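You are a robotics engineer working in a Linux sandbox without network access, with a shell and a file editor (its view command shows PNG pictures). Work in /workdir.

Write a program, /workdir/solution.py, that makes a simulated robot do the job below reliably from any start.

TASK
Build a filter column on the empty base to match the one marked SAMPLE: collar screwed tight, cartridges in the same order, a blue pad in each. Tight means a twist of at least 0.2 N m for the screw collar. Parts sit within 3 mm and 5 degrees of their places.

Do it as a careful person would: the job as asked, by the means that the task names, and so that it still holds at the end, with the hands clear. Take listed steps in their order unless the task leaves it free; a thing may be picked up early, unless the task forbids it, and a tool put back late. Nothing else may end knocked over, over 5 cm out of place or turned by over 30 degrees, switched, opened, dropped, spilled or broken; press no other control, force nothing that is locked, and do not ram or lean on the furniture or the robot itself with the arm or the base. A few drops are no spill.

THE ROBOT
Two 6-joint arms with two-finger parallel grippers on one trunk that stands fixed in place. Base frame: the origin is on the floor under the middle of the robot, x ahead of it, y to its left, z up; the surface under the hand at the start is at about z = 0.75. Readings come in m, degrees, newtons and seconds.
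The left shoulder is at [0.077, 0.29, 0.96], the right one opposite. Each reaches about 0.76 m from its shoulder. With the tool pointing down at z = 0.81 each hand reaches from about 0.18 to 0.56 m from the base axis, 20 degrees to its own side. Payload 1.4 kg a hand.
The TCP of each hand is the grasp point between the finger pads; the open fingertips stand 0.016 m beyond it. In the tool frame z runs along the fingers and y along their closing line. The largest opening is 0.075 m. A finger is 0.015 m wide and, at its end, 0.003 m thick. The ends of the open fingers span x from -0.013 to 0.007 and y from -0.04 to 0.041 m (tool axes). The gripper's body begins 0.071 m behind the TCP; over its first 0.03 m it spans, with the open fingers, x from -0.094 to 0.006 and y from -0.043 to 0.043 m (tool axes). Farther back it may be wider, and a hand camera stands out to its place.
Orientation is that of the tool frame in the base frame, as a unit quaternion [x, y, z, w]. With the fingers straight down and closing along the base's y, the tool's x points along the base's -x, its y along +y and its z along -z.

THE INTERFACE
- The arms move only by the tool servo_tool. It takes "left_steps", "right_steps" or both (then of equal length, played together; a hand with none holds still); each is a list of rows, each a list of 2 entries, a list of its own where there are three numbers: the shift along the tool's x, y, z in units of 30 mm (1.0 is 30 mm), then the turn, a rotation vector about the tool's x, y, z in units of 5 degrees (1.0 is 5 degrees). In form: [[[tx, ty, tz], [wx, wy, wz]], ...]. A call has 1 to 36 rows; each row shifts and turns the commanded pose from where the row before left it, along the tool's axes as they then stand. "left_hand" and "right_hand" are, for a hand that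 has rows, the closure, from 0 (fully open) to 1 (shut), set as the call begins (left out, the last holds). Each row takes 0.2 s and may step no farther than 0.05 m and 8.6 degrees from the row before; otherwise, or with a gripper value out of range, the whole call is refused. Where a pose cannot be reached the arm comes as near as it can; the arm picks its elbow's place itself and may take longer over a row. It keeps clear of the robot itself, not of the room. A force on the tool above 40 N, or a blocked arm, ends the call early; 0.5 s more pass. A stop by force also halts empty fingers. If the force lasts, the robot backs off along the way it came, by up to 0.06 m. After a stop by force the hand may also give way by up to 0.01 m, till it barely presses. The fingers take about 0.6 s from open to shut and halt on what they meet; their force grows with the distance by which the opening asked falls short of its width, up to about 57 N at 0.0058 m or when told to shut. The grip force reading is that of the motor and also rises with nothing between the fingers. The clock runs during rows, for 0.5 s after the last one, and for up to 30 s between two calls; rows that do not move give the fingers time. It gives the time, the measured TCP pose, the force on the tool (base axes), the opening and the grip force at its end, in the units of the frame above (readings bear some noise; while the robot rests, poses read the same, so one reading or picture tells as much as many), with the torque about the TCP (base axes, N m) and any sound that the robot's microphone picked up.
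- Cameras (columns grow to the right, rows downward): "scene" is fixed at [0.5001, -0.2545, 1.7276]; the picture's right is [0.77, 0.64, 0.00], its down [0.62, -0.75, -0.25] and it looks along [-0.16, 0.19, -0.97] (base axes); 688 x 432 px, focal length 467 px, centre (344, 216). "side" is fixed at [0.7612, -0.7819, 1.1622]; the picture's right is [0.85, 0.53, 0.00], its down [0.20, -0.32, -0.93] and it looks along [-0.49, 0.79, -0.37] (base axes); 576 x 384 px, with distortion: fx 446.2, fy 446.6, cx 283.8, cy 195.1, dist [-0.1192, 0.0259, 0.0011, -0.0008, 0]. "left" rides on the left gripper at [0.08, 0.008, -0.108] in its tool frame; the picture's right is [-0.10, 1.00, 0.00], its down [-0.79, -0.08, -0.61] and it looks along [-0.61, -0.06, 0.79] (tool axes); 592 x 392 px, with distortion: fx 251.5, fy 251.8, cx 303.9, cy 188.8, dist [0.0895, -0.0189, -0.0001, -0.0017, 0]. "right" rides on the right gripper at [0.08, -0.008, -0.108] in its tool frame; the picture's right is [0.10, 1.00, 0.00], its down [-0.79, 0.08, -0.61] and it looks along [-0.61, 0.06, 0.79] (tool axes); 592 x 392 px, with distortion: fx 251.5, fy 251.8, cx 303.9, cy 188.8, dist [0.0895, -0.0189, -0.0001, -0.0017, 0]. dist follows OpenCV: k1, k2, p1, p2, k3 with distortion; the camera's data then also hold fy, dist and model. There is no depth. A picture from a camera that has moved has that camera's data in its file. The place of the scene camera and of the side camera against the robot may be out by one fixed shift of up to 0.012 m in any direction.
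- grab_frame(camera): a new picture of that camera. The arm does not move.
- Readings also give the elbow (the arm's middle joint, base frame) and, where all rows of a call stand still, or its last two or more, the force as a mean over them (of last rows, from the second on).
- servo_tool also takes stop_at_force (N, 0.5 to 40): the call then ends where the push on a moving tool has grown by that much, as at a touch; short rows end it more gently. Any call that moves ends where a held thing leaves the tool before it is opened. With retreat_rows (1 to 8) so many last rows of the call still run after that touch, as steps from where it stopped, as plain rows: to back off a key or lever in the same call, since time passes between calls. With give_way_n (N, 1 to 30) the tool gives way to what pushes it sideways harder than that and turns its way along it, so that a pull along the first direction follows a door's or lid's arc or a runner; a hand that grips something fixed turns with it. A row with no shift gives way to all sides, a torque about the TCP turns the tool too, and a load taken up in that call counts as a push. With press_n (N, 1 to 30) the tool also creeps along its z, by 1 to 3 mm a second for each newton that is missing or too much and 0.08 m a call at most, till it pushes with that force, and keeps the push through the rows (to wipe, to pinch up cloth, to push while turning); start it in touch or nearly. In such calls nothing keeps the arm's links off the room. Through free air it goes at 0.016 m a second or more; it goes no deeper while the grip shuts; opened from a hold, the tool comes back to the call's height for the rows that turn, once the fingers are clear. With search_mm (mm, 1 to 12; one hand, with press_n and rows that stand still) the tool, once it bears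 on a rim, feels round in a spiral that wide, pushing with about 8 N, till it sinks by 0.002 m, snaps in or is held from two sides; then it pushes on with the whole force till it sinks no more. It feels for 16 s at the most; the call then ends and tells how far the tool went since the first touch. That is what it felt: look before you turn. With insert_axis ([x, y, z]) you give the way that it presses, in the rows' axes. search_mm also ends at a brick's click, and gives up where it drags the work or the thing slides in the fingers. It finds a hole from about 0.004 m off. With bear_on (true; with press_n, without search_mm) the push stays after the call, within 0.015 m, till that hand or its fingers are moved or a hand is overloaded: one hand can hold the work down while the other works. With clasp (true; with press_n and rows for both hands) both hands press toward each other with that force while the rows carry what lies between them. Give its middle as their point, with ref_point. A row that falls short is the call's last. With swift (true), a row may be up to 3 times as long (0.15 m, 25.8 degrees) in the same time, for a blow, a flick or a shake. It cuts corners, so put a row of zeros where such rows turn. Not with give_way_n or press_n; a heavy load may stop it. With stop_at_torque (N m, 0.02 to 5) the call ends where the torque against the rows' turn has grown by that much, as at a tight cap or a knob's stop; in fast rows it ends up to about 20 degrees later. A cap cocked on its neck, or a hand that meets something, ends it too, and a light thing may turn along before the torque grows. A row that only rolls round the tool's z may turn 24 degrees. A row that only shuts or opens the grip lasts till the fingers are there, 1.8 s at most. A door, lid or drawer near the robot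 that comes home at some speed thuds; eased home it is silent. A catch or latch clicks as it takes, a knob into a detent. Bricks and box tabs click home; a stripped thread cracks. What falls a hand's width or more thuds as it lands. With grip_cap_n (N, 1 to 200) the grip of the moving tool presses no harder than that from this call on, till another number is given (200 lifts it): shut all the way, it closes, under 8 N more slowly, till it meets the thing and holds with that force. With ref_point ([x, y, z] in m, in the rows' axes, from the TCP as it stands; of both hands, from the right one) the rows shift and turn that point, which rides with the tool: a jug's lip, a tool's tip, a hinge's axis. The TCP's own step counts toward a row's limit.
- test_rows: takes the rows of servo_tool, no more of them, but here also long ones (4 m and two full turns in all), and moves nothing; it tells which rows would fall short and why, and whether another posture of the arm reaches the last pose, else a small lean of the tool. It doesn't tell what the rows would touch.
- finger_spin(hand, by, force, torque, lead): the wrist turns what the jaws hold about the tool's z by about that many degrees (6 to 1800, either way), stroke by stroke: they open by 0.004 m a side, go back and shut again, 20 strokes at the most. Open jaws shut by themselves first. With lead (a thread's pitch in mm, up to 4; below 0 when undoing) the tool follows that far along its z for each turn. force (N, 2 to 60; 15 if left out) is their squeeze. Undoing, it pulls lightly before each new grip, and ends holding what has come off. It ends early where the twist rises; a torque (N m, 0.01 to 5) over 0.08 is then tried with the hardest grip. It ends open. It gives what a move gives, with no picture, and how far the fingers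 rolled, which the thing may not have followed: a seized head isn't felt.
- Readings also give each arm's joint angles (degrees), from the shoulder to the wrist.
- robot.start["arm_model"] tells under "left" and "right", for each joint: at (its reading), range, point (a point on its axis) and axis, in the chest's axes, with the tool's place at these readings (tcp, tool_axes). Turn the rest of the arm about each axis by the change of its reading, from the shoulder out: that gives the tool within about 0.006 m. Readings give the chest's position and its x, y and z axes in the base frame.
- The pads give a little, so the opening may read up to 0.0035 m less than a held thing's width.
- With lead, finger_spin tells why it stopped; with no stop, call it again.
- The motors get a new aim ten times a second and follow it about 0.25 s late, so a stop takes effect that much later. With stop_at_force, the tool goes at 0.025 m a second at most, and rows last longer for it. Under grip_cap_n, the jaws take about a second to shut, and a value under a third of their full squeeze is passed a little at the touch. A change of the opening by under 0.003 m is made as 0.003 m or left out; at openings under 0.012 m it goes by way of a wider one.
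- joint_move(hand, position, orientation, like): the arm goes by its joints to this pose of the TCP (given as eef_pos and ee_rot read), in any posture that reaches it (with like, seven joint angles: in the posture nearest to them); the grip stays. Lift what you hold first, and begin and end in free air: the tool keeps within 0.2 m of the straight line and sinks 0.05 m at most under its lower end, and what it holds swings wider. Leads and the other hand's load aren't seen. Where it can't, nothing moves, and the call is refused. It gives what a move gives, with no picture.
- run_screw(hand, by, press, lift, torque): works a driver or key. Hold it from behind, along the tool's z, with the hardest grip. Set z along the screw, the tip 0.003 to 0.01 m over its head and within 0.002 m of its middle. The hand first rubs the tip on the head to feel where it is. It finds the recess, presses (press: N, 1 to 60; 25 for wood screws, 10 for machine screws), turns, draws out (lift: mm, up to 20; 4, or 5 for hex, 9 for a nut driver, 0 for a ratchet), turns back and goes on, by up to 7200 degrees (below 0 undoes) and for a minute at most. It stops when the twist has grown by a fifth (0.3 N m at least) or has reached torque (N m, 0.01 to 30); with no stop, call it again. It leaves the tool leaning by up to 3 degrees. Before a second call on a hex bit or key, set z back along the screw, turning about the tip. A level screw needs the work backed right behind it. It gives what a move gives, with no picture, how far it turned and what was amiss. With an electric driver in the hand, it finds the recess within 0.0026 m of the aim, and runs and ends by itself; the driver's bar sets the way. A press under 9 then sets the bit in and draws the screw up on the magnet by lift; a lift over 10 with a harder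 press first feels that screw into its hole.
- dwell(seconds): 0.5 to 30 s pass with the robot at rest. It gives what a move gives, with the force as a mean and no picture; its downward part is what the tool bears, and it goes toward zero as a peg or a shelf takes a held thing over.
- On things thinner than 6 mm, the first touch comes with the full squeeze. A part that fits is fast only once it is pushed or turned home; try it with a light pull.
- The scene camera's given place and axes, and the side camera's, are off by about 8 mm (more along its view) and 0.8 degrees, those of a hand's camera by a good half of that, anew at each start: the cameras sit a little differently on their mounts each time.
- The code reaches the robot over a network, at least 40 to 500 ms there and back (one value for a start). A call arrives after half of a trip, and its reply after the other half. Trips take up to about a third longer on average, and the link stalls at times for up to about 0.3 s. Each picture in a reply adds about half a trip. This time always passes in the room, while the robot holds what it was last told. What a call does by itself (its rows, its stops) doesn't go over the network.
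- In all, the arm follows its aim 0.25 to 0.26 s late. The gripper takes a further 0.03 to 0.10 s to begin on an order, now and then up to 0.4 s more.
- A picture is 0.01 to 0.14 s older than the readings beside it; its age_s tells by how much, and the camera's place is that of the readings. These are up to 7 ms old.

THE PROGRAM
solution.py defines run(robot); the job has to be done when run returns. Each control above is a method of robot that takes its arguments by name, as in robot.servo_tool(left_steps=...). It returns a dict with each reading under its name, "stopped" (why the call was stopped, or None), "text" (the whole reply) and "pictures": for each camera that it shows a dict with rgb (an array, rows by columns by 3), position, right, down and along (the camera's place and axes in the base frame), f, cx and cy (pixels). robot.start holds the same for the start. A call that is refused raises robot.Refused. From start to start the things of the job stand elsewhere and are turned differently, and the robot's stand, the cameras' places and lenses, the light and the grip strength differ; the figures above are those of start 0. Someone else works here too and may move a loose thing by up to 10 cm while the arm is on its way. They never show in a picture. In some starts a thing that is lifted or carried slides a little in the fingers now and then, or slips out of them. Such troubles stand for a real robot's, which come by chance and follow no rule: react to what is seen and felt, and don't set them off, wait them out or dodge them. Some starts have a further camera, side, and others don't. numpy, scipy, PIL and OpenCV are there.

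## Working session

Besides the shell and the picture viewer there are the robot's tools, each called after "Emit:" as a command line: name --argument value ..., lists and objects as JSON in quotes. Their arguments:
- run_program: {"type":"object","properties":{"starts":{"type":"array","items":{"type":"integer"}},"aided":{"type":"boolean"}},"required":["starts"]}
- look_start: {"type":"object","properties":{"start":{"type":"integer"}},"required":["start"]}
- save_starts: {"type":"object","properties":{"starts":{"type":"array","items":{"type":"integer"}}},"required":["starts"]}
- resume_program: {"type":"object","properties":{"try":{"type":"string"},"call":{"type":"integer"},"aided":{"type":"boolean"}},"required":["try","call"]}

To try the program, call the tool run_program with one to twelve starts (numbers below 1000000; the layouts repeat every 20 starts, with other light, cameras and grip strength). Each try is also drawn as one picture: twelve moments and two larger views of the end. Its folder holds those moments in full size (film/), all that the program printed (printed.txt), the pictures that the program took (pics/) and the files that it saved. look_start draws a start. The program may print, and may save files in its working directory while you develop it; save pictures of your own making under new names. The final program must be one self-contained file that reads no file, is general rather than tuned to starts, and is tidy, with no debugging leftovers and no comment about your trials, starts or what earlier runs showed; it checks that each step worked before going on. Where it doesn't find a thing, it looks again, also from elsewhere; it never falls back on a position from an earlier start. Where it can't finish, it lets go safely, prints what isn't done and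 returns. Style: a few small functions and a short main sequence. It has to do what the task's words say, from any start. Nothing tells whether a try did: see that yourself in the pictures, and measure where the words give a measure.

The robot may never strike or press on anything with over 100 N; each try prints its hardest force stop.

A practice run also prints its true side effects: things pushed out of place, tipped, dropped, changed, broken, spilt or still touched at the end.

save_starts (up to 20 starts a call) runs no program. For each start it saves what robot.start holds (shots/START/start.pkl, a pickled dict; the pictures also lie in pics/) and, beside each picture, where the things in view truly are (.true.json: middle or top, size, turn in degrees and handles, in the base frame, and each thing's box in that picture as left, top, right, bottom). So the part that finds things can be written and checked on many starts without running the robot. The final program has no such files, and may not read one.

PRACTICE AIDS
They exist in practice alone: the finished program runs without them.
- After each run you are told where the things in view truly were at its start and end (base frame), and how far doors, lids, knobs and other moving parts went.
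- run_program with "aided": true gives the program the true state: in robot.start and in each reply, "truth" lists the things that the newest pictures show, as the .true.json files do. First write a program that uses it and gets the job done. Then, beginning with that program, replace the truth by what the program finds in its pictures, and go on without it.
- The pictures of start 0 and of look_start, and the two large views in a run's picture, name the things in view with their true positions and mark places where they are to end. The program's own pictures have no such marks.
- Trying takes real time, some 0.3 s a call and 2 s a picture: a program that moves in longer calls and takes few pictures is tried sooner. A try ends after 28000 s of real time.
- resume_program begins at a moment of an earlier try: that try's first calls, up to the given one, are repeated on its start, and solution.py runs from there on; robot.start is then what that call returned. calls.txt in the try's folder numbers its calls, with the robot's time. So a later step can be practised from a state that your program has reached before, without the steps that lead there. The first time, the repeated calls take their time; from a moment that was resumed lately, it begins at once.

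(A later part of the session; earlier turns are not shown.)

Emit:
run_program --starts '[2,14,18,24,27,39]'

```text
start 2: the program ran to its end; ended at 171 s after 43 calls; force stops 0; side effects: none; picture: runs/015_start2/film.png
truly, at the start (base frame, m): column base middle [0.535, -0.132, 0.778], turned 178.0 degrees; quartz cartridge middle [0.377, -0.446, 0.772], turned -68.0 degrees; strainer pad middle [0.369, -0.091, 0.754], turned 136.0 degrees; carbon cartridge middle [0.405, -0.323, 0.772], turned 177.0 degrees; strainer pad middle [0.457, 0.248, 0.754], turned -83.0 degrees; porcelain cartridge middle [0.434, -0.219, 0.772], turned 120.0 degrees; strainer pad middle [0.344, 0.108, 0.754], turned -118.0 degrees; granite cartridge middle [0.458, -0.412, 0.772], turned 170.0 degrees; strainer pad middle [0.349, 0.181, 0.754], turned 101.0 degrees; filling hopper middle [0.406, 0.017, 0.769], turned 76.0 degrees; dust cover middle [0.346, -0.177, 0.762], turned -87.0 degrees; screw collar middle [0.325, -0.005, 0.761], turned -1.0 degrees; sample column middle [0.489, 0.148, 0.88], turned -91.0 degrees; porcelain sand sachet middle [0.625, -0.39, 0.758]
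truly, at the end (base frame, m): column base middle [0.535, -0.132, 0.778], turned 178.0 degrees; quartz cartridge middle [0.377, -0.446, 0.772], turned -68.0 degrees; strainer pad middle [0.369, -0.091, 0.754], turned 136.0 degrees; carbon cartridge middle [0.405, -0.323, 0.772], turned 177.0 degrees; strainer pad middle [0.457, 0.248, 0.754], turned -83.0 degrees; porcelain cartridge middle [0.434, -0.219, 0.772], turned 120.0 degrees; strainer pad middle [0.344, 0.108, 0.754], turned -118.0 degrees; granite cartridge middle [0.458, -0.412, 0.772], turned 170.0 degrees; strainer pad middle [0.349, 0.181, 0.754], turned 101.0 degrees; filling hopper middle [0.406, 0.017, 0.769], turned 76.0 degrees; dust cover middle [0.346, -0.177, 0.762], turned -87.0 degrees; screw collar middle [0.325, -0.005, 0.761], turned -1.0 degrees; sample column middle [0.489, 0.148, 0.88], turned -91.0 degrees; notebook middle [0.68, 0.23, 0.756], turned -86.0 degrees; lamp button middle [0.745, 0.035, 0.776], slid to -0.0 (shut 0.0, open 0.003); desk lamp middle [0.776, -0.033, 1.045], turned -107.0 degrees
truly, parts that move: lamp button slides from 0 (shut) to 3 (open) mm: -0 at the start, -0 to -0 on the way, -0 at the end
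Traceback (most recent call last):
  File "solution.py", line 1073, in run
    try: experiment(rec)
         ~~~~~~~~~~^^^^^
  File "solution.py", line 1078, in experiment
    bench=Bench(robot); bench.survey(); read_sample(bench)
                                        ~~~~~~~~~~~^^^^^^^
  File "solution.py", line 1042, in read_sample
    raise Trouble("the sample's cartridges cannot be made out")
<run_path>.Trouble: the sample's cartridges cannot be made out

start 14: the program ran to its end; ended at 179 s after 50 calls; force stops 0; side effects: none; picture: runs/015_start14/film.png
truly, at the start (base frame, m): column base middle [0.587, 0.05, 0.778], turned 71.0 degrees; quartz cartridge middle [0.414, -0.195, 0.772], turned 172.0 degrees; strainer pad middle [0.466, 0.144, 0.754], turned 51.0 degrees; carbon cartridge middle [0.424, -0.086, 0.772], turned 143.0 degrees; strainer pad middle [0.411, 0.296, 0.754], turned 88.0 degrees; porcelain cartridge middle [0.522, -0.112, 0.772], turned 94.0 degrees; strainer pad middle [0.387, 0.085, 0.754], turned -126.0 degrees; granite cartridge middle [0.496, -0.292, 0.772], turned 13.0 degrees; strainer pad middle [0.416, 0.222, 0.754], turned -69.0 degrees; filling hopper middle [0.572, 0.183, 0.769], turned 159.0 degrees; dust cover middle [0.527, -0.182, 0.762], turned 86.0 degrees; screw collar middle [0.448, 0.012, 0.761], turned -7.0 degrees; sample column middle [0.543, 0.302, 0.88], turned -92.0 degrees
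truly, at the end (base frame, m): column base middle [0.587, 0.05, 0.778], turned 71.0 degrees; quartz cartridge middle [0.414, -0.195, 0.772], turned 172.0 degrees; strainer pad middle [0.466, 0.144, 0.754], turned 51.0 degrees; carbon cartridge middle [0.424, -0.086, 0.772], turned 143.0 degrees; strainer pad middle [0.411, 0.296, 0.754], turned 88.0 degrees; porcelain cartridge middle [0.522, -0.112, 0.772], turned 94.0 degrees; strainer pad middle [0.387, 0.085, 0.754], turned -126.0 degrees; granite cartridge middle [0.496, -0.292, 0.772], turned 13.0 degrees; strainer pad middle [0.416, 0.222, 0.754], turned -69.0 degrees; filling hopper middle [0.572, 0.183, 0.769], turned 159.0 degrees; dust cover middle [0.527, -0.182, 0.762], turned 86.0 degrees; screw collar middle [0.448, 0.012, 0.761], turned -7.0 degrees; sample column middle [0.543, 0.302, 0.88], turned -92.0 degrees; notebook middle [0.73, 0.38, 0.756], turned -86.0 degrees; lamp button middle [0.795, 0.185, 0.776], slid to -0.0 (shut 0.0, open 0.003); desk lamp middle [0.826, 0.117, 1.045], turned -107.0 degrees
truly, parts that move: lamp button slides from 0 (shut) to 3 (open) mm: -0 at the start, -0 to -0 on the way, -0 at the end
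Traceback (most recent call last):
  File "solution.py", line 1073, in run
    try: experiment(rec)
         ~~~~~~~~~~^^^^^
  File "solution.py", line 1078, in experiment
    bench=Bench(robot); bench.survey(); read_sample(bench)
                                        ~~~~~~~~~~~^^^^^^^
  File "solution.py", line 1042, in read_sample
    raise Trouble("the sample's cartridges cannot be made out")
<run_path>.Trouble: the sample's cartridges cannot be made out

start 18: the program ran to its end; ended at 162 s after 43 calls; force stops 0; side effects: none; picture: runs/015_start18/film.png
truly, at the start (base frame, m): column base middle [0.514, -0.101, 0.778], turned -98.0 degrees; quartz cartridge middle [0.431, -0.405, 0.772], turned -29.0 degrees; strainer pad middle [0.605, 0.052, 0.754], turned 163.0 degrees; carbon cartridge middle [0.41, 0.039, 0.772], turned -111.0 degrees; strainer pad middle [0.43, 0.13, 0.754], turned -145.0 degrees; porcelain cartridge middle [0.495, -0.28, 0.772], turned -9.0 degrees; strainer pad middle [0.645, -0.137, 0.754], turned -92.0 degrees; granite cartridge middle [0.515, -0.417, 0.772], turned -10.0 degrees; strainer pad middle [0.506, 0.251, 0.754], turned -149.0 degrees; filling hopper middle [0.594, -0.242, 0.769], turned 18.0 degrees; dust cover middle [0.375, -0.138, 0.762], turned -141.0 degrees; screw collar middle [0.381, -0.237, 0.761], turned 171.0 degrees; sample column middle [0.537, 0.153, 0.88], turned -91.0 degrees
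truly, at the end (base frame, m): column base middle [0.514, -0.101, 0.778], turned -98.0 degrees; quartz cartridge middle [0.431, -0.405, 0.772], turned -29.0 degrees; strainer pad middle [0.605, 0.052, 0.754], turned 163.0 degrees; carbon cartridge middle [0.41, 0.039, 0.772], turned -111.0 degrees; strainer pad middle [0.43, 0.13, 0.754], turned -145.0 degrees; porcelain cartridge middle [0.495, -0.28, 0.772], turned -9.0 degrees; strainer pad middle [0.645, -0.137, 0.754], turned -92.0 degrees; granite cartridge middle [0.515, -0.417, 0.772], turned -10.0 degrees; strainer pad middle [0.506, 0.251, 0.754], turned -149.0 degrees; filling hopper middle [0.594, -0.242, 0.769], turned 18.0 degrees; dust cover middle [0.375, -0.138, 0.762], turned -141.0 degrees; screw collar middle [0.381, -0.237, 0.761], turned 171.0 degrees; sample column middle [0.537, 0.153, 0.88], turned -91.0 degrees; notebook middle [0.73, 0.23, 0.756], turned -86.0 degrees; lamp button middle [0.795, 0.035, 0.776], slid to -0.0 (shut 0.0, open 0.003); desk lamp middle [0.826, -0.033, 1.045], turned -107.0 degrees
truly, parts that move: lamp button slides from 0 (shut) to 3 (open) mm: -0 at the start, -0 to -0 on the way, -0 at the end
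Traceback (most recent call last):
  File "solution.py", line 1073, in run
    try: experiment(rec)
         ~~~~~~~~~~^^^^^
  File "solution.py", line 1078, in experiment
    bench=Bench(robot); bench.survey(); read_sample(bench)
                                        ~~~~~~~~~~~^^^^^^^
  File "solution.py", line 1042, in read_sample
    raise Trouble("the sample's cartridges cannot be made out")
<run_path>.Trouble: the sample's cartridges cannot be made out

start 24: the program ran to its end; ended at 182 s after 50 calls; force stops 0; side effects: none; picture: runs/015_start24/film.png
truly, at the start (base frame, m): column base middle [0.531, -0.071, 0.778], turned -105.0 degrees; quartz cartridge middle [0.508, -0.358, 0.772], turned -148.0 degrees; strainer pad middle [0.432, 0.309, 0.754], turned -2.0 degrees; carbon cartridge middle [0.345, -0.202, 0.772], turned 108.0 degrees; strainer pad middle [0.448, 0.2, 0.754], turned 120.0 degrees; porcelain cartridge middle [0.476, -0.238, 0.772], turned 154.0 degrees; strainer pad middle [0.393, 0.373, 0.754], turned 161.0 degrees; granite cartridge middle [0.52, 0.038, 0.772], turned -146.0 degrees; strainer pad middle [0.364, 0.135, 0.754], turned -2.0 degrees; filling hopper middle [0.435, 0.111, 0.769], turned -109.0 degrees; dust cover middle [0.412, -0.005, 0.762], turned -117.0 degrees; screw collar middle [0.403, -0.092, 0.761], turned 85.0 degrees; sample column middle [0.542, 0.221, 0.88], turned -88.0 degrees
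truly, at the end (base frame, m): column base middle [0.531, -0.071, 0.778], turned -105.0 degrees; quartz cartridge middle [0.508, -0.358, 0.772], turned -148.0 degrees; strainer pad middle [0.432, 0.309, 0.754], turned -2.0 degrees; carbon cartridge middle [0.345, -0.202, 0.772], turned 108.0 degrees; strainer pad middle [0.448, 0.2, 0.754], turned 120.0 degrees; porcelain cartridge middle [0.476, -0.238, 0.772], turned 154.0 degrees; strainer pad middle [0.393, 0.373, 0.754], turned 161.0 degrees; granite cartridge middle [0.52, 0.038, 0.772], turned -146.0 degrees; strainer pad middle [0.364, 0.135, 0.754], turned -2.0 degrees; filling hopper middle [0.435, 0.111, 0.769], turned -109.0 degrees; dust cover middle [0.412, -0.005, 0.762], turned -117.0 degrees; screw collar middle [0.403, -0.092, 0.761], turned 85.0 degrees; sample column middle [0.542, 0.221, 0.88], turned -88.0 degrees; lamp button middle [0.795, 0.135, 0.776], slid to -0.0 (shut 0.0, open 0.003); notebook middle [0.73, 0.33, 0.756], turned -86.0 degrees; desk lamp middle [0.826, 0.067, 1.045], turned -107.0 degrees
truly, parts that move: lamp button slides from 0 (shut) to 3 (open) mm: -0 at the start, -0 to -0 on the way, -0 at the end
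Traceback (most recent call last):
  File "solution.py", line 1073, in run
    try: experiment(rec)
         ~~~~~~~~~~^^^^^
  File "solution.py", line 1078, in experiment
    bench=Bench(robot); bench.survey(); read_sample(bench)
                                        ~~~~~~~~~~~^^^^^^^
  File "solution.py", line 1042, in read_sample
    raise Trouble("the sample's cartridges cannot be made out")
<run_path>.Trouble: the sample's cartridges cannot be made out

start 27: the program ran to its end; ended at 169 s after 45 calls; force stops 0; side effects: none; picture: runs/015_start27/film.png
truly, at the start (base frame, m): column base middle [0.527, -0.135, 0.778], turned -167.0 degrees; quartz cartridge middle [0.423, -0.24, 0.772], turned -174.0 degrees; strainer pad middle [0.4, 0.001, 0.754], turned 75.0 degrees; carbon cartridge middle [0.365, -0.331, 0.772], turned 15.0 degrees; strainer pad middle [0.645, 0.042, 0.754], turned -161.0 degrees; porcelain cartridge middle [0.507, -0.243, 0.772], turned -173.0 degrees; strainer pad middle [0.38, 0.201, 0.754], turned -139.0 degrees; granite cartridge middle [0.406, -0.442, 0.772], turned -75.0 degrees; strainer pad middle [0.384, 0.118, 0.754], turned -98.0 degrees; filling hopper middle [0.537, 0.001, 0.769], turned -4.0 degrees; dust cover middle [0.458, -0.337, 0.762], turned 22.0 degrees; screw collar middle [0.396, -0.137, 0.761], turned -45.0 degrees; sample column middle [0.545, 0.105, 0.88], turned -90.0 degrees
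truly, at the end (base frame, m): column base middle [0.527, -0.135, 0.778], turned -167.0 degrees; quartz cartridge middle [0.423, -0.24, 0.772], turned -174.0 degrees; strainer pad middle [0.4, 0.001, 0.754], turned 75.0 degrees; carbon cartridge middle [0.365, -0.331, 0.772], turned 15.0 degrees; strainer pad middle [0.645, 0.042, 0.754], turned -161.0 degrees; porcelain cartridge middle [0.507, -0.243, 0.772], turned -173.0 degrees; strainer pad middle [0.38, 0.201, 0.754], turned -139.0 degrees; granite cartridge middle [0.406, -0.442, 0.772], turned -75.0 degrees; strainer pad middle [0.384, 0.118, 0.754], turned -98.0 degrees; filling hopper middle [0.537, 0.001, 0.769], turned -4.0 degrees; dust cover middle [0.458, -0.337, 0.762], turned 22.0 degrees; screw collar middle [0.396, -0.137, 0.761], turned -45.0 degrees; sample column middle [0.545, 0.105, 0.88], turned -90.0 degrees; notebook middle [0.73, 0.18, 0.756], turned -86.0 degrees; lamp button middle [0.795, -0.015, 0.776], slid to -0.0 (shut 0.0, open 0.003); desk lamp middle [0.826, -0.083, 1.045], turned -107.0 degrees
truly, parts that move: lamp button slides from 0 (shut) to 3 (open) mm: -0 at the start, -0 to -0 on the way, -0 at the end
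Traceback (most recent call last):
  File "solution.py", line 1073, in run
    try: experiment(rec)
         ~~~~~~~~~~^^^^^
  File "solution.py", line 1078, in experiment
    bench=Bench(robot); bench.survey(); read_sample(bench)
                                        ~~~~~~~~~~~^^^^^^^
  File "solution.py", line 1042, in read_sample
    raise Trouble("the sample's cartridges cannot be made out")
<run_path>.Trouble: the sample's cartridges cannot be made out

start 39: the program ran to its end; ended at 24 s after 7 calls; force stops 0; side effects: none; picture: runs/015_start39/film.png
truly, at the start (base frame, m): column base middle [0.513, -0.119, 0.778], turned -92.0 degrees; quartz cartridge middle [0.417, -0.385, 0.772], turned 173.0 degrees; strainer pad middle [0.343, 0.09, 0.754], turned -93.0 degrees; carbon cartridge middle [0.503, -0.409, 0.772], turned 20.0 degrees; strainer pad middle [0.438, 0.073, 0.754], turned 75.0 degrees; porcelain cartridge middle [0.467, -0.274, 0.772], turned 149.0 degrees; strainer pad middle [0.579, 0.063, 0.754], turned 132.0 degrees; granite cartridge middle [0.355, -0.216, 0.772], turned 171.0 degrees; strainer pad middle [0.38, 0.192, 0.754], turned 17.0 degrees; filling hopper middle [0.447, -0.012, 0.769], turned 157.0 degrees; dust cover middle [0.349, -0.121, 0.762], turned -4.0 degrees; screw collar middle [0.342, -0.018, 0.761], turned -117.0 degrees; sample column middle [0.489, 0.174, 0.88], turned -84.0 degrees
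truly, at the end (base frame, m): column base middle [0.513, -0.119, 0.778], turned -92.0 degrees; quartz cartridge middle [0.417, -0.385, 0.772], turned 173.0 degrees; strainer pad middle [0.343, 0.09, 0.754], turned -93.0 degrees; carbon cartridge middle [0.503, -0.409, 0.772], turned 20.0 degrees; strainer pad middle [0.438, 0.073, 0.754], turned 75.0 degrees; porcelain cartridge middle [0.467, -0.274, 0.772], turned 149.0 degrees; strainer pad middle [0.579, 0.063, 0.754], turned 132.0 degrees; granite cartridge middle [0.355, -0.216, 0.772], turned 171.0 degrees; strainer pad middle [0.38, 0.192, 0.754], turned 17.0 degrees; filling hopper middle [0.447, -0.012, 0.769], turned 157.0 degrees; dust cover middle [0.349, -0.121, 0.762], turned -4.0 degrees; screw collar middle [0.342, -0.018, 0.761], turned -117.0 degrees; porcelain sand sachet middle [0.625, -0.39, 0.758]; jar lid middle [0.665, -0.468, 0.805], turned -90.0 degrees; collecting jar middle [0.665, -0.468, 0.778], turned -90.0 degrees; small bag middle [0.7, -0.267, 0.753], turned -94.0 degrees
Traceback (most recent call last):
  File "solution.py", line 1073, in run
    try: experiment(rec)
         ~~~~~~~~~~^^^^^
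  File "solution.py", line 1078, in experiment
    bench=Bench(robot); bench.survey(); read_sample(bench)
                        ~~~~~~~~~~~~^^
  File "solution.py", line 1007, in survey
    views += self.tour(arm) if arm else []
             ~~~~~~~~~^^^^^
  File "solution.py", line 966, in tour
    views.append(self.look(arm))
                 ~~~~~~~~~^^^^^
  File "solution.py", line 946, in look
    keep(self, arm, view)  # dbg
    ~~~~^^^^^^^^^^^^^^^^^
  File "solution.py", line 1065, in keep
    if arm and (not view.located or bench.calibration.surprise>35): note('  look',view.located,round(bench.calibration.surprise),arm.rest[:3,3]*1000)
                                                                                                     ^^^^^^^^^^^^^^^^^^^^^^^^^^
AttributeError: 'Calibration' object has no attribute 'surprise'
```

```bash
cd /workdir/runs; for d in 015_*; do echo == $d; cat $d/printed.txt | tail -5; grep -v band $d/notes.txt | cut -c1-900; done | head -c 9000
```

```text
== 015_start14
    bench=Bench(robot); bench.survey(); read_sample(bench)
                                        ~~~~~~~~~~~^^^^^^^
  File "solution.py", line 1042, in read_sample
    raise Trouble("the sample's cartridges cannot be made out")
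<run_path>.Trouble: the sample's cartridges cannot be made out
[5]  track True [inf inf inf] [0.53 0.32 0.75] 0 1.365112715903342
[5]  track False [inf inf inf] [0.58 0.07 0.75] 0 1.2591177306715424
[17]  track True [inf inf inf] [0.53 0.3  0.75] 0 1.5185050236453121
[17]  track False [inf inf inf] [0.58 0.05 0.75] 0 1.2745203214749736
[28]  track True [inf inf inf] [0.53 0.3  0.75] 0 1.5273473315548338
[28]  track False [inf inf inf] [0.58 0.05 0.75] 0 1.3023246723153905
[28] things colu  0.534,0.301 s0.0 dinf; colu  0.578,0.048 s0.0 dinf; pad  0.456,0.142 s2.7 d0.30; pad  0.375,0.085 s2.6 d0.28; pad  0.406,0.221 s2.8 d0.25; pad  0.402,0.296 s2.8 d0.26; cart  0.507,-0.114 s1.1 d0.31; hopp  0.562,0.182 s2.9 d0.35; coll  0.434,0.009 s1.9 d0.35; cove  0.516,-0.183 s1.9 d0.49; cart green 0.401,-0.196 s1.2 d0.26; cart black 0.411,-0.088 s0.9 d0.30; cart white 0.483,-0.295 s1.1 d0.29; pad  0.615,-0.192 s0.6 d0.40; cart  0.712,-0.136 s0.6 d0.50; cart  0.720,0.118 s0.7 d0.54; cart  0.718,0.158 s0.5 d0.48; hopp  0.557,0.162 s0.7 d0.77; cart  0.754,0.105 s0.6 d0.80; pad  0.612,-0.295 s0.6 d0.46; cart  0.701,0.185 s0.5 d0.49; cart  0.441,0.463 s0.6 d0.43; cart  0.706,-0.089 s0.7 d0.75; cart  0.400,-0.157 s0.5 d0.73; pad  0.636,0.403 s1.1 d0.47
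[30] sample [None, 'white', 'yellow', 'white'] 1.1611533539853724 [-0.86  0.49  0.  ]
[34] sample [None, None, 'yellow', 'white'] 0.8680828709663525 [-0.77  0.36  0.  ]
[38] sample [None, 'black', 'yellow', 'white'] 1.1123180768397969 [-0.52  0.04  0.  ]
[42] sample [None, None, 'yellow', 'white'] 0.9158937757560462 [-0.42  0.43  0.  ]
[46] sample [None, None, 'yellow', 'white'] 1.2939912080522757 [-0.65  0.38  0.  ]
[50] sample [None, None, 'yellow', 'white'] 0.9204835770839663 [-0.32  0.34  0.  ]
[50] cpu 21
== 015_start18
    bench=Bench(robot); bench.survey(); read_sample(bench)
                                        ~~~~~~~~~~~^^^^^^^
  File "solution.py", line 1042, in read_sample
    raise Trouble("the sample's cartridges cannot be made out")
<run_path>.Trouble: the sample's cartridges cannot be made out
[5]  track True [inf inf inf] [0.53 0.12 0.75] 0 1.2222795897495062
[5]  track False [inf inf inf] [ 0.51 -0.14  0.75] 0 1.122844197179728
[17]  track True [inf inf inf] [0.54 0.15 0.75] 0 1.3958985910312809
[17]  track False [inf inf inf] [ 0.52 -0.1   0.75] 0 1.1400613152766794
[26]  track True [inf inf inf] [0.55 0.15 0.75] 0 1.4039366779885696
[26]  track False [inf inf inf] [ 0.52 -0.11  0.75] 0 1.1524077335638971
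[26] things colu  0.547,0.145 s0.0 dinf; colu  0.521,-0.107 s0.0 dinf; pad  0.651,-0.146 s2.6 d0.35; pad  0.516,0.246 s2.6 d0.31; hopp  0.600,-0.249 s2.9 d0.36; pad  0.615,0.045 s2.4 d0.43; pad  0.440,0.124 s2.4 d0.29; cove  0.381,-0.144 s2.1 d0.32; coll  0.382,-0.242 s1.5 d0.25; cart green 0.433,-0.410 s1.4 d0.33; cart yellow 0.500,-0.287 s1.3 d0.29; cart black 0.420,0.032 s0.6 d0.33; cart  0.518,-0.427 s0.9 d0.37; cart  0.724,0.108 s0.5 d0.54; hopp  0.693,0.139 s0.7 d0.53; cart  0.732,-0.005 s0.6 d0.51; cart  0.623,-0.605 s0.5 d0.63; cart  0.761,-0.033 s0.6 d0.47; cart  0.309,-0.278 s0.6 d0.41; cart  0.599,0.343 s0.6 d0.35; cart white 0.456,0.313 s0.6 d0.30
[28] sample [None, None, 'yellow', 'white'] 1.0234169015050032 [0.28 1.04 0.  ]
[31] sample [None, None, 'yellow', 'white'] 1.1774120643686952 [0.86 1.51 0.  ]
[34] sample [None, 'black', 'yellow', 'white'] 1.0610785678615247 [0.42 0.85 0.  ]
[37] sample [None, 'white', 'yellow', 'white'] 1.2146193737280107 [0.88 1.05 0.  ]
[40] sample [None, 'white', 'yellow', 'white'] 1.2329788411737168 [0.48 1.16 0.  ]
[43] sample [None, None, 'yellow', 'white'] 1.1927766301552176 [0.77 1.43 0.  ]
[43] cpu 20
== 015_start2
    bench=Bench(robot); bench.survey(); read_sample(bench)
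                                        ~~~~~~~~~~~^^^^^^^
  File "solution.py", line 1042, in read_sample
    raise Trouble("the sample's cartridges cannot be made out")
<run_path>.Trouble: the sample's cartridges cannot be made out
[5]  track True [inf inf inf] [0.5  0.14 0.75] 0 1.599332641920133
[5]  track False [inf inf inf] [ 0.55 -0.14  0.75] 0 1.3505638210781
[17]  track True [inf inf inf] [0.48 0.15 0.75] 0 1.6645465203599137
[17]  track False [inf inf inf] [ 0.53 -0.13  0.75] 0 1.3704386152375816
[24]  track True [inf inf inf] [0.47 0.15 0.75] 0 1.7142493291423544
[24]  track False [inf inf inf] [ 0.52 -0.13  0.75] 0 1.467724539368696
[24] things colu  0.474,0.155 s0.0 dinf; colu  0.524,-0.127 s0.0 dinf; pad  0.357,-0.087 s2.6 d0.27; pad  0.335,0.185 s2.7 d0.30; pad  0.329,0.110 s2.6 d0.35; cove  0.336,-0.178 s0.8 d0.30; hopp  0.394,0.022 s2.7 d0.35; coll  0.311,-0.002 s1.9 d0.31; cart  0.369,-0.443 s1.3 d0.36; cart black 0.397,-0.320 s0.8 d0.27; cart yellow 0.423,-0.216 s1.2 d0.27; cart  0.451,-0.406 s0.6 d0.34; pad  0.700,0.176 s0.6 d0.55; cart  0.697,-0.014 s0.5 d0.43; cart  0.254,-0.257 s1.1 d0.42; pad  0.571,-0.332 s0.7 d0.42; pad  0.441,0.253 s2.8 d0.30; cart  0.653,-0.230 s0.8 d0.76; cart  0.413,0.344 s0.8 d0.36; cart  0.697,0.145 s0.7 d0.51; cart  0.374,0.075 s0.6 d0.38; pad  0.581,0.165 s1.1 d0.52; hopp  0.564,0.292 s0.7 d0.45; cart  0.417,-0.187 s0.6 d0.77
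[26] sample [None, None, 'yellow', 'white'] 1.1022084463869644 [ 0.   -0.81  0.  ]
[29] sample [None, 'black', 'yellow', 'white'] 1.3274935725735155 [-0.22 -0.79  0.  ]
[32] sample [None, 'black', 'yellow', None] 1.1119459345714977 [-0.09 -1.2   0.  ]
[36] sample [None, None, 'yellow', 'white'] 1.3104587629091355 [-0.12 -0.89  0.  ]
[40] sample [None, None, 'yellow', 'white'] 1.2752454511407627 [-0.04 -0.79  0.  ]
[43] sample [None, None, 'yellow', 'white'] 1.3159795547991533 [-0.12 -0.82  0.  ]
[43] cpu 21
== 015_start24
    bench=Bench(robot); bench.survey(); read_sample(bench)
                                        ~~~~~~~~~~~^^^^^^^
  File "solution.py", line 1042, in read_sample
    raise Trouble("the sample's cartridges cannot be made out")
<run_path>.Trouble: the sample's cartridges cannot be made out
[5]  track True [inf inf inf] [0.56 0.22 0.75] 0 1.4230073174462259
[5]  track False [inf inf inf] [ 0.55 -0.07  0.75] 0 0.9542424989973869
[17]  track True [inf inf inf] [0.55 0.22 0.75] 0 1.447710098393153
[17]  track False [inf inf inf] [ 0.54 -0.07  0.75] 0 0.9145325773173834
[28]  track True [inf inf inf] [0.54 0.23 0.75] 0 1.44911286331522
[28]  track False [inf inf inf] [ 0.53 -0.07  0.75] 0 0.9608665147610457
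[28]  track False [ 0.53 -0.07  0.75] [ 0.53 -0.07  0.75] 0.915067307990817 1.2399611934562615
[28] things colu  0.542,0.227 s0.0 dinf; colu  0.534,-0.067 s0.0 dinf; pad  0.448,0.204 s2.8 d0.28; pad  0.365,0.137 s2.8 d0.24; pad  0.430,0.313 s2.7 d0.28; pad  0.390,0.377 s2.4 d0.29; hopp  0.436,0.115 s2.4 d0.26; coll  0.406,-0.089 s2.2 d0.29; cart yellow 0.480,-0.234 s1.5 d0.30; cart  0.515,-0.354 s1.2 d0.36; cart black 0.349,-0.199 s1.3 d0.23; cove  0.413,-0.002 s1.0 d0.60; cart white 0.520,0.043 s0.8 d0.32; cart  0.734,-0.203 s0.6 d1.43; cart  0.723,-0.168 s0.6 d0.49; cart  0.754,0.207 s0.6 d0.74; cart  0.617,-0.270 s0.7 d0.43; pad  0.632,-0.233 s0.6 d0.43; cart  0.762,0.062 s0.7 d0.52; cart  0.298,-0.111 s0.6 d0.24; cart  0.506,0.069 s0.6 d0.46; cart  0.627,-0.200 s1.0 d0.68; hopp  0.617,0.292 s0.9 d0.40; cart  0.701,-0.140 s0.7 d0.53; cart  0.729,0.193 s0.6 d0.52; pad  0.681,-0.203 s0.6 d0.71; cart  0.466,-0.213 s1.0 d0.52; hopp  0.404,-0.044 s1.4 d0.63; hopp  0.621,0.383 s0.7 d
[30] sample [None, None, 'yellow', 'white'] 1.0726034163303297 [ 0.2  -0.14  0.  ]
[34] sample [None, None, 'yellow', 'white'] 1.1428811182135006 [ 0.33 -0.07  0.  ]
[38] sample [None, 'black', 'yellow', None] 1.075888307407574 [ 0.38 -0.55  0.  ]
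[42] sample [None, None, 'yellow', 'white'] 1.171743660087682 [ 0.63 -0.07  0.  ]
[46] sample [None, None, 'yellow', 'white'] 1.2256741630696304 [ 0.46 -0.14  0.  ]
[50] sample [None, None, 'yellow', 'white'] 1.1769042185587033 [ 0.65 -0.08  0.  ]
[50] cpu 22
== 015_start27
    bench=Bench(robot); bench.survey(); read_sample(bench)
                                        ~~~~~~~~~~~^^^^^^^
  File "solution.py", line 1042, in read_sample
    raise Trouble("the sample's cartridges cannot be made out")
<run_path>.Trouble: the sample's cartridges cannot be made out
[5]  track True [inf inf inf] [0.55 0.09 0.75] 0 1.3519785830144138
[5]  track False [inf inf inf] [ 0.53 -0.15  0.75] 0 1.0046333706675656
[17]  track True [inf inf inf] [0.54 0.1  0.75] 0 1.3816621351732528
[17]  track False [inf inf inf] [ 0.52 -0.14  0.75] 0 0.9918734650562245
[28]  track True [inf inf inf] [0.54 0.1  0.75] 0 1.3824167259029818
[28]  track False [inf inf inf] [ 0.52 -0.14  0.75] 0 1.0054965345992184
[28] things colu  0.539,0.100 s0.0 dinf; colu  0.519,-0.139 s0.0 dinf; pad  0.639,0.039 s2.4 d0.44; pad  0.379,0.115 s3.0 d0.27; hopp  
```

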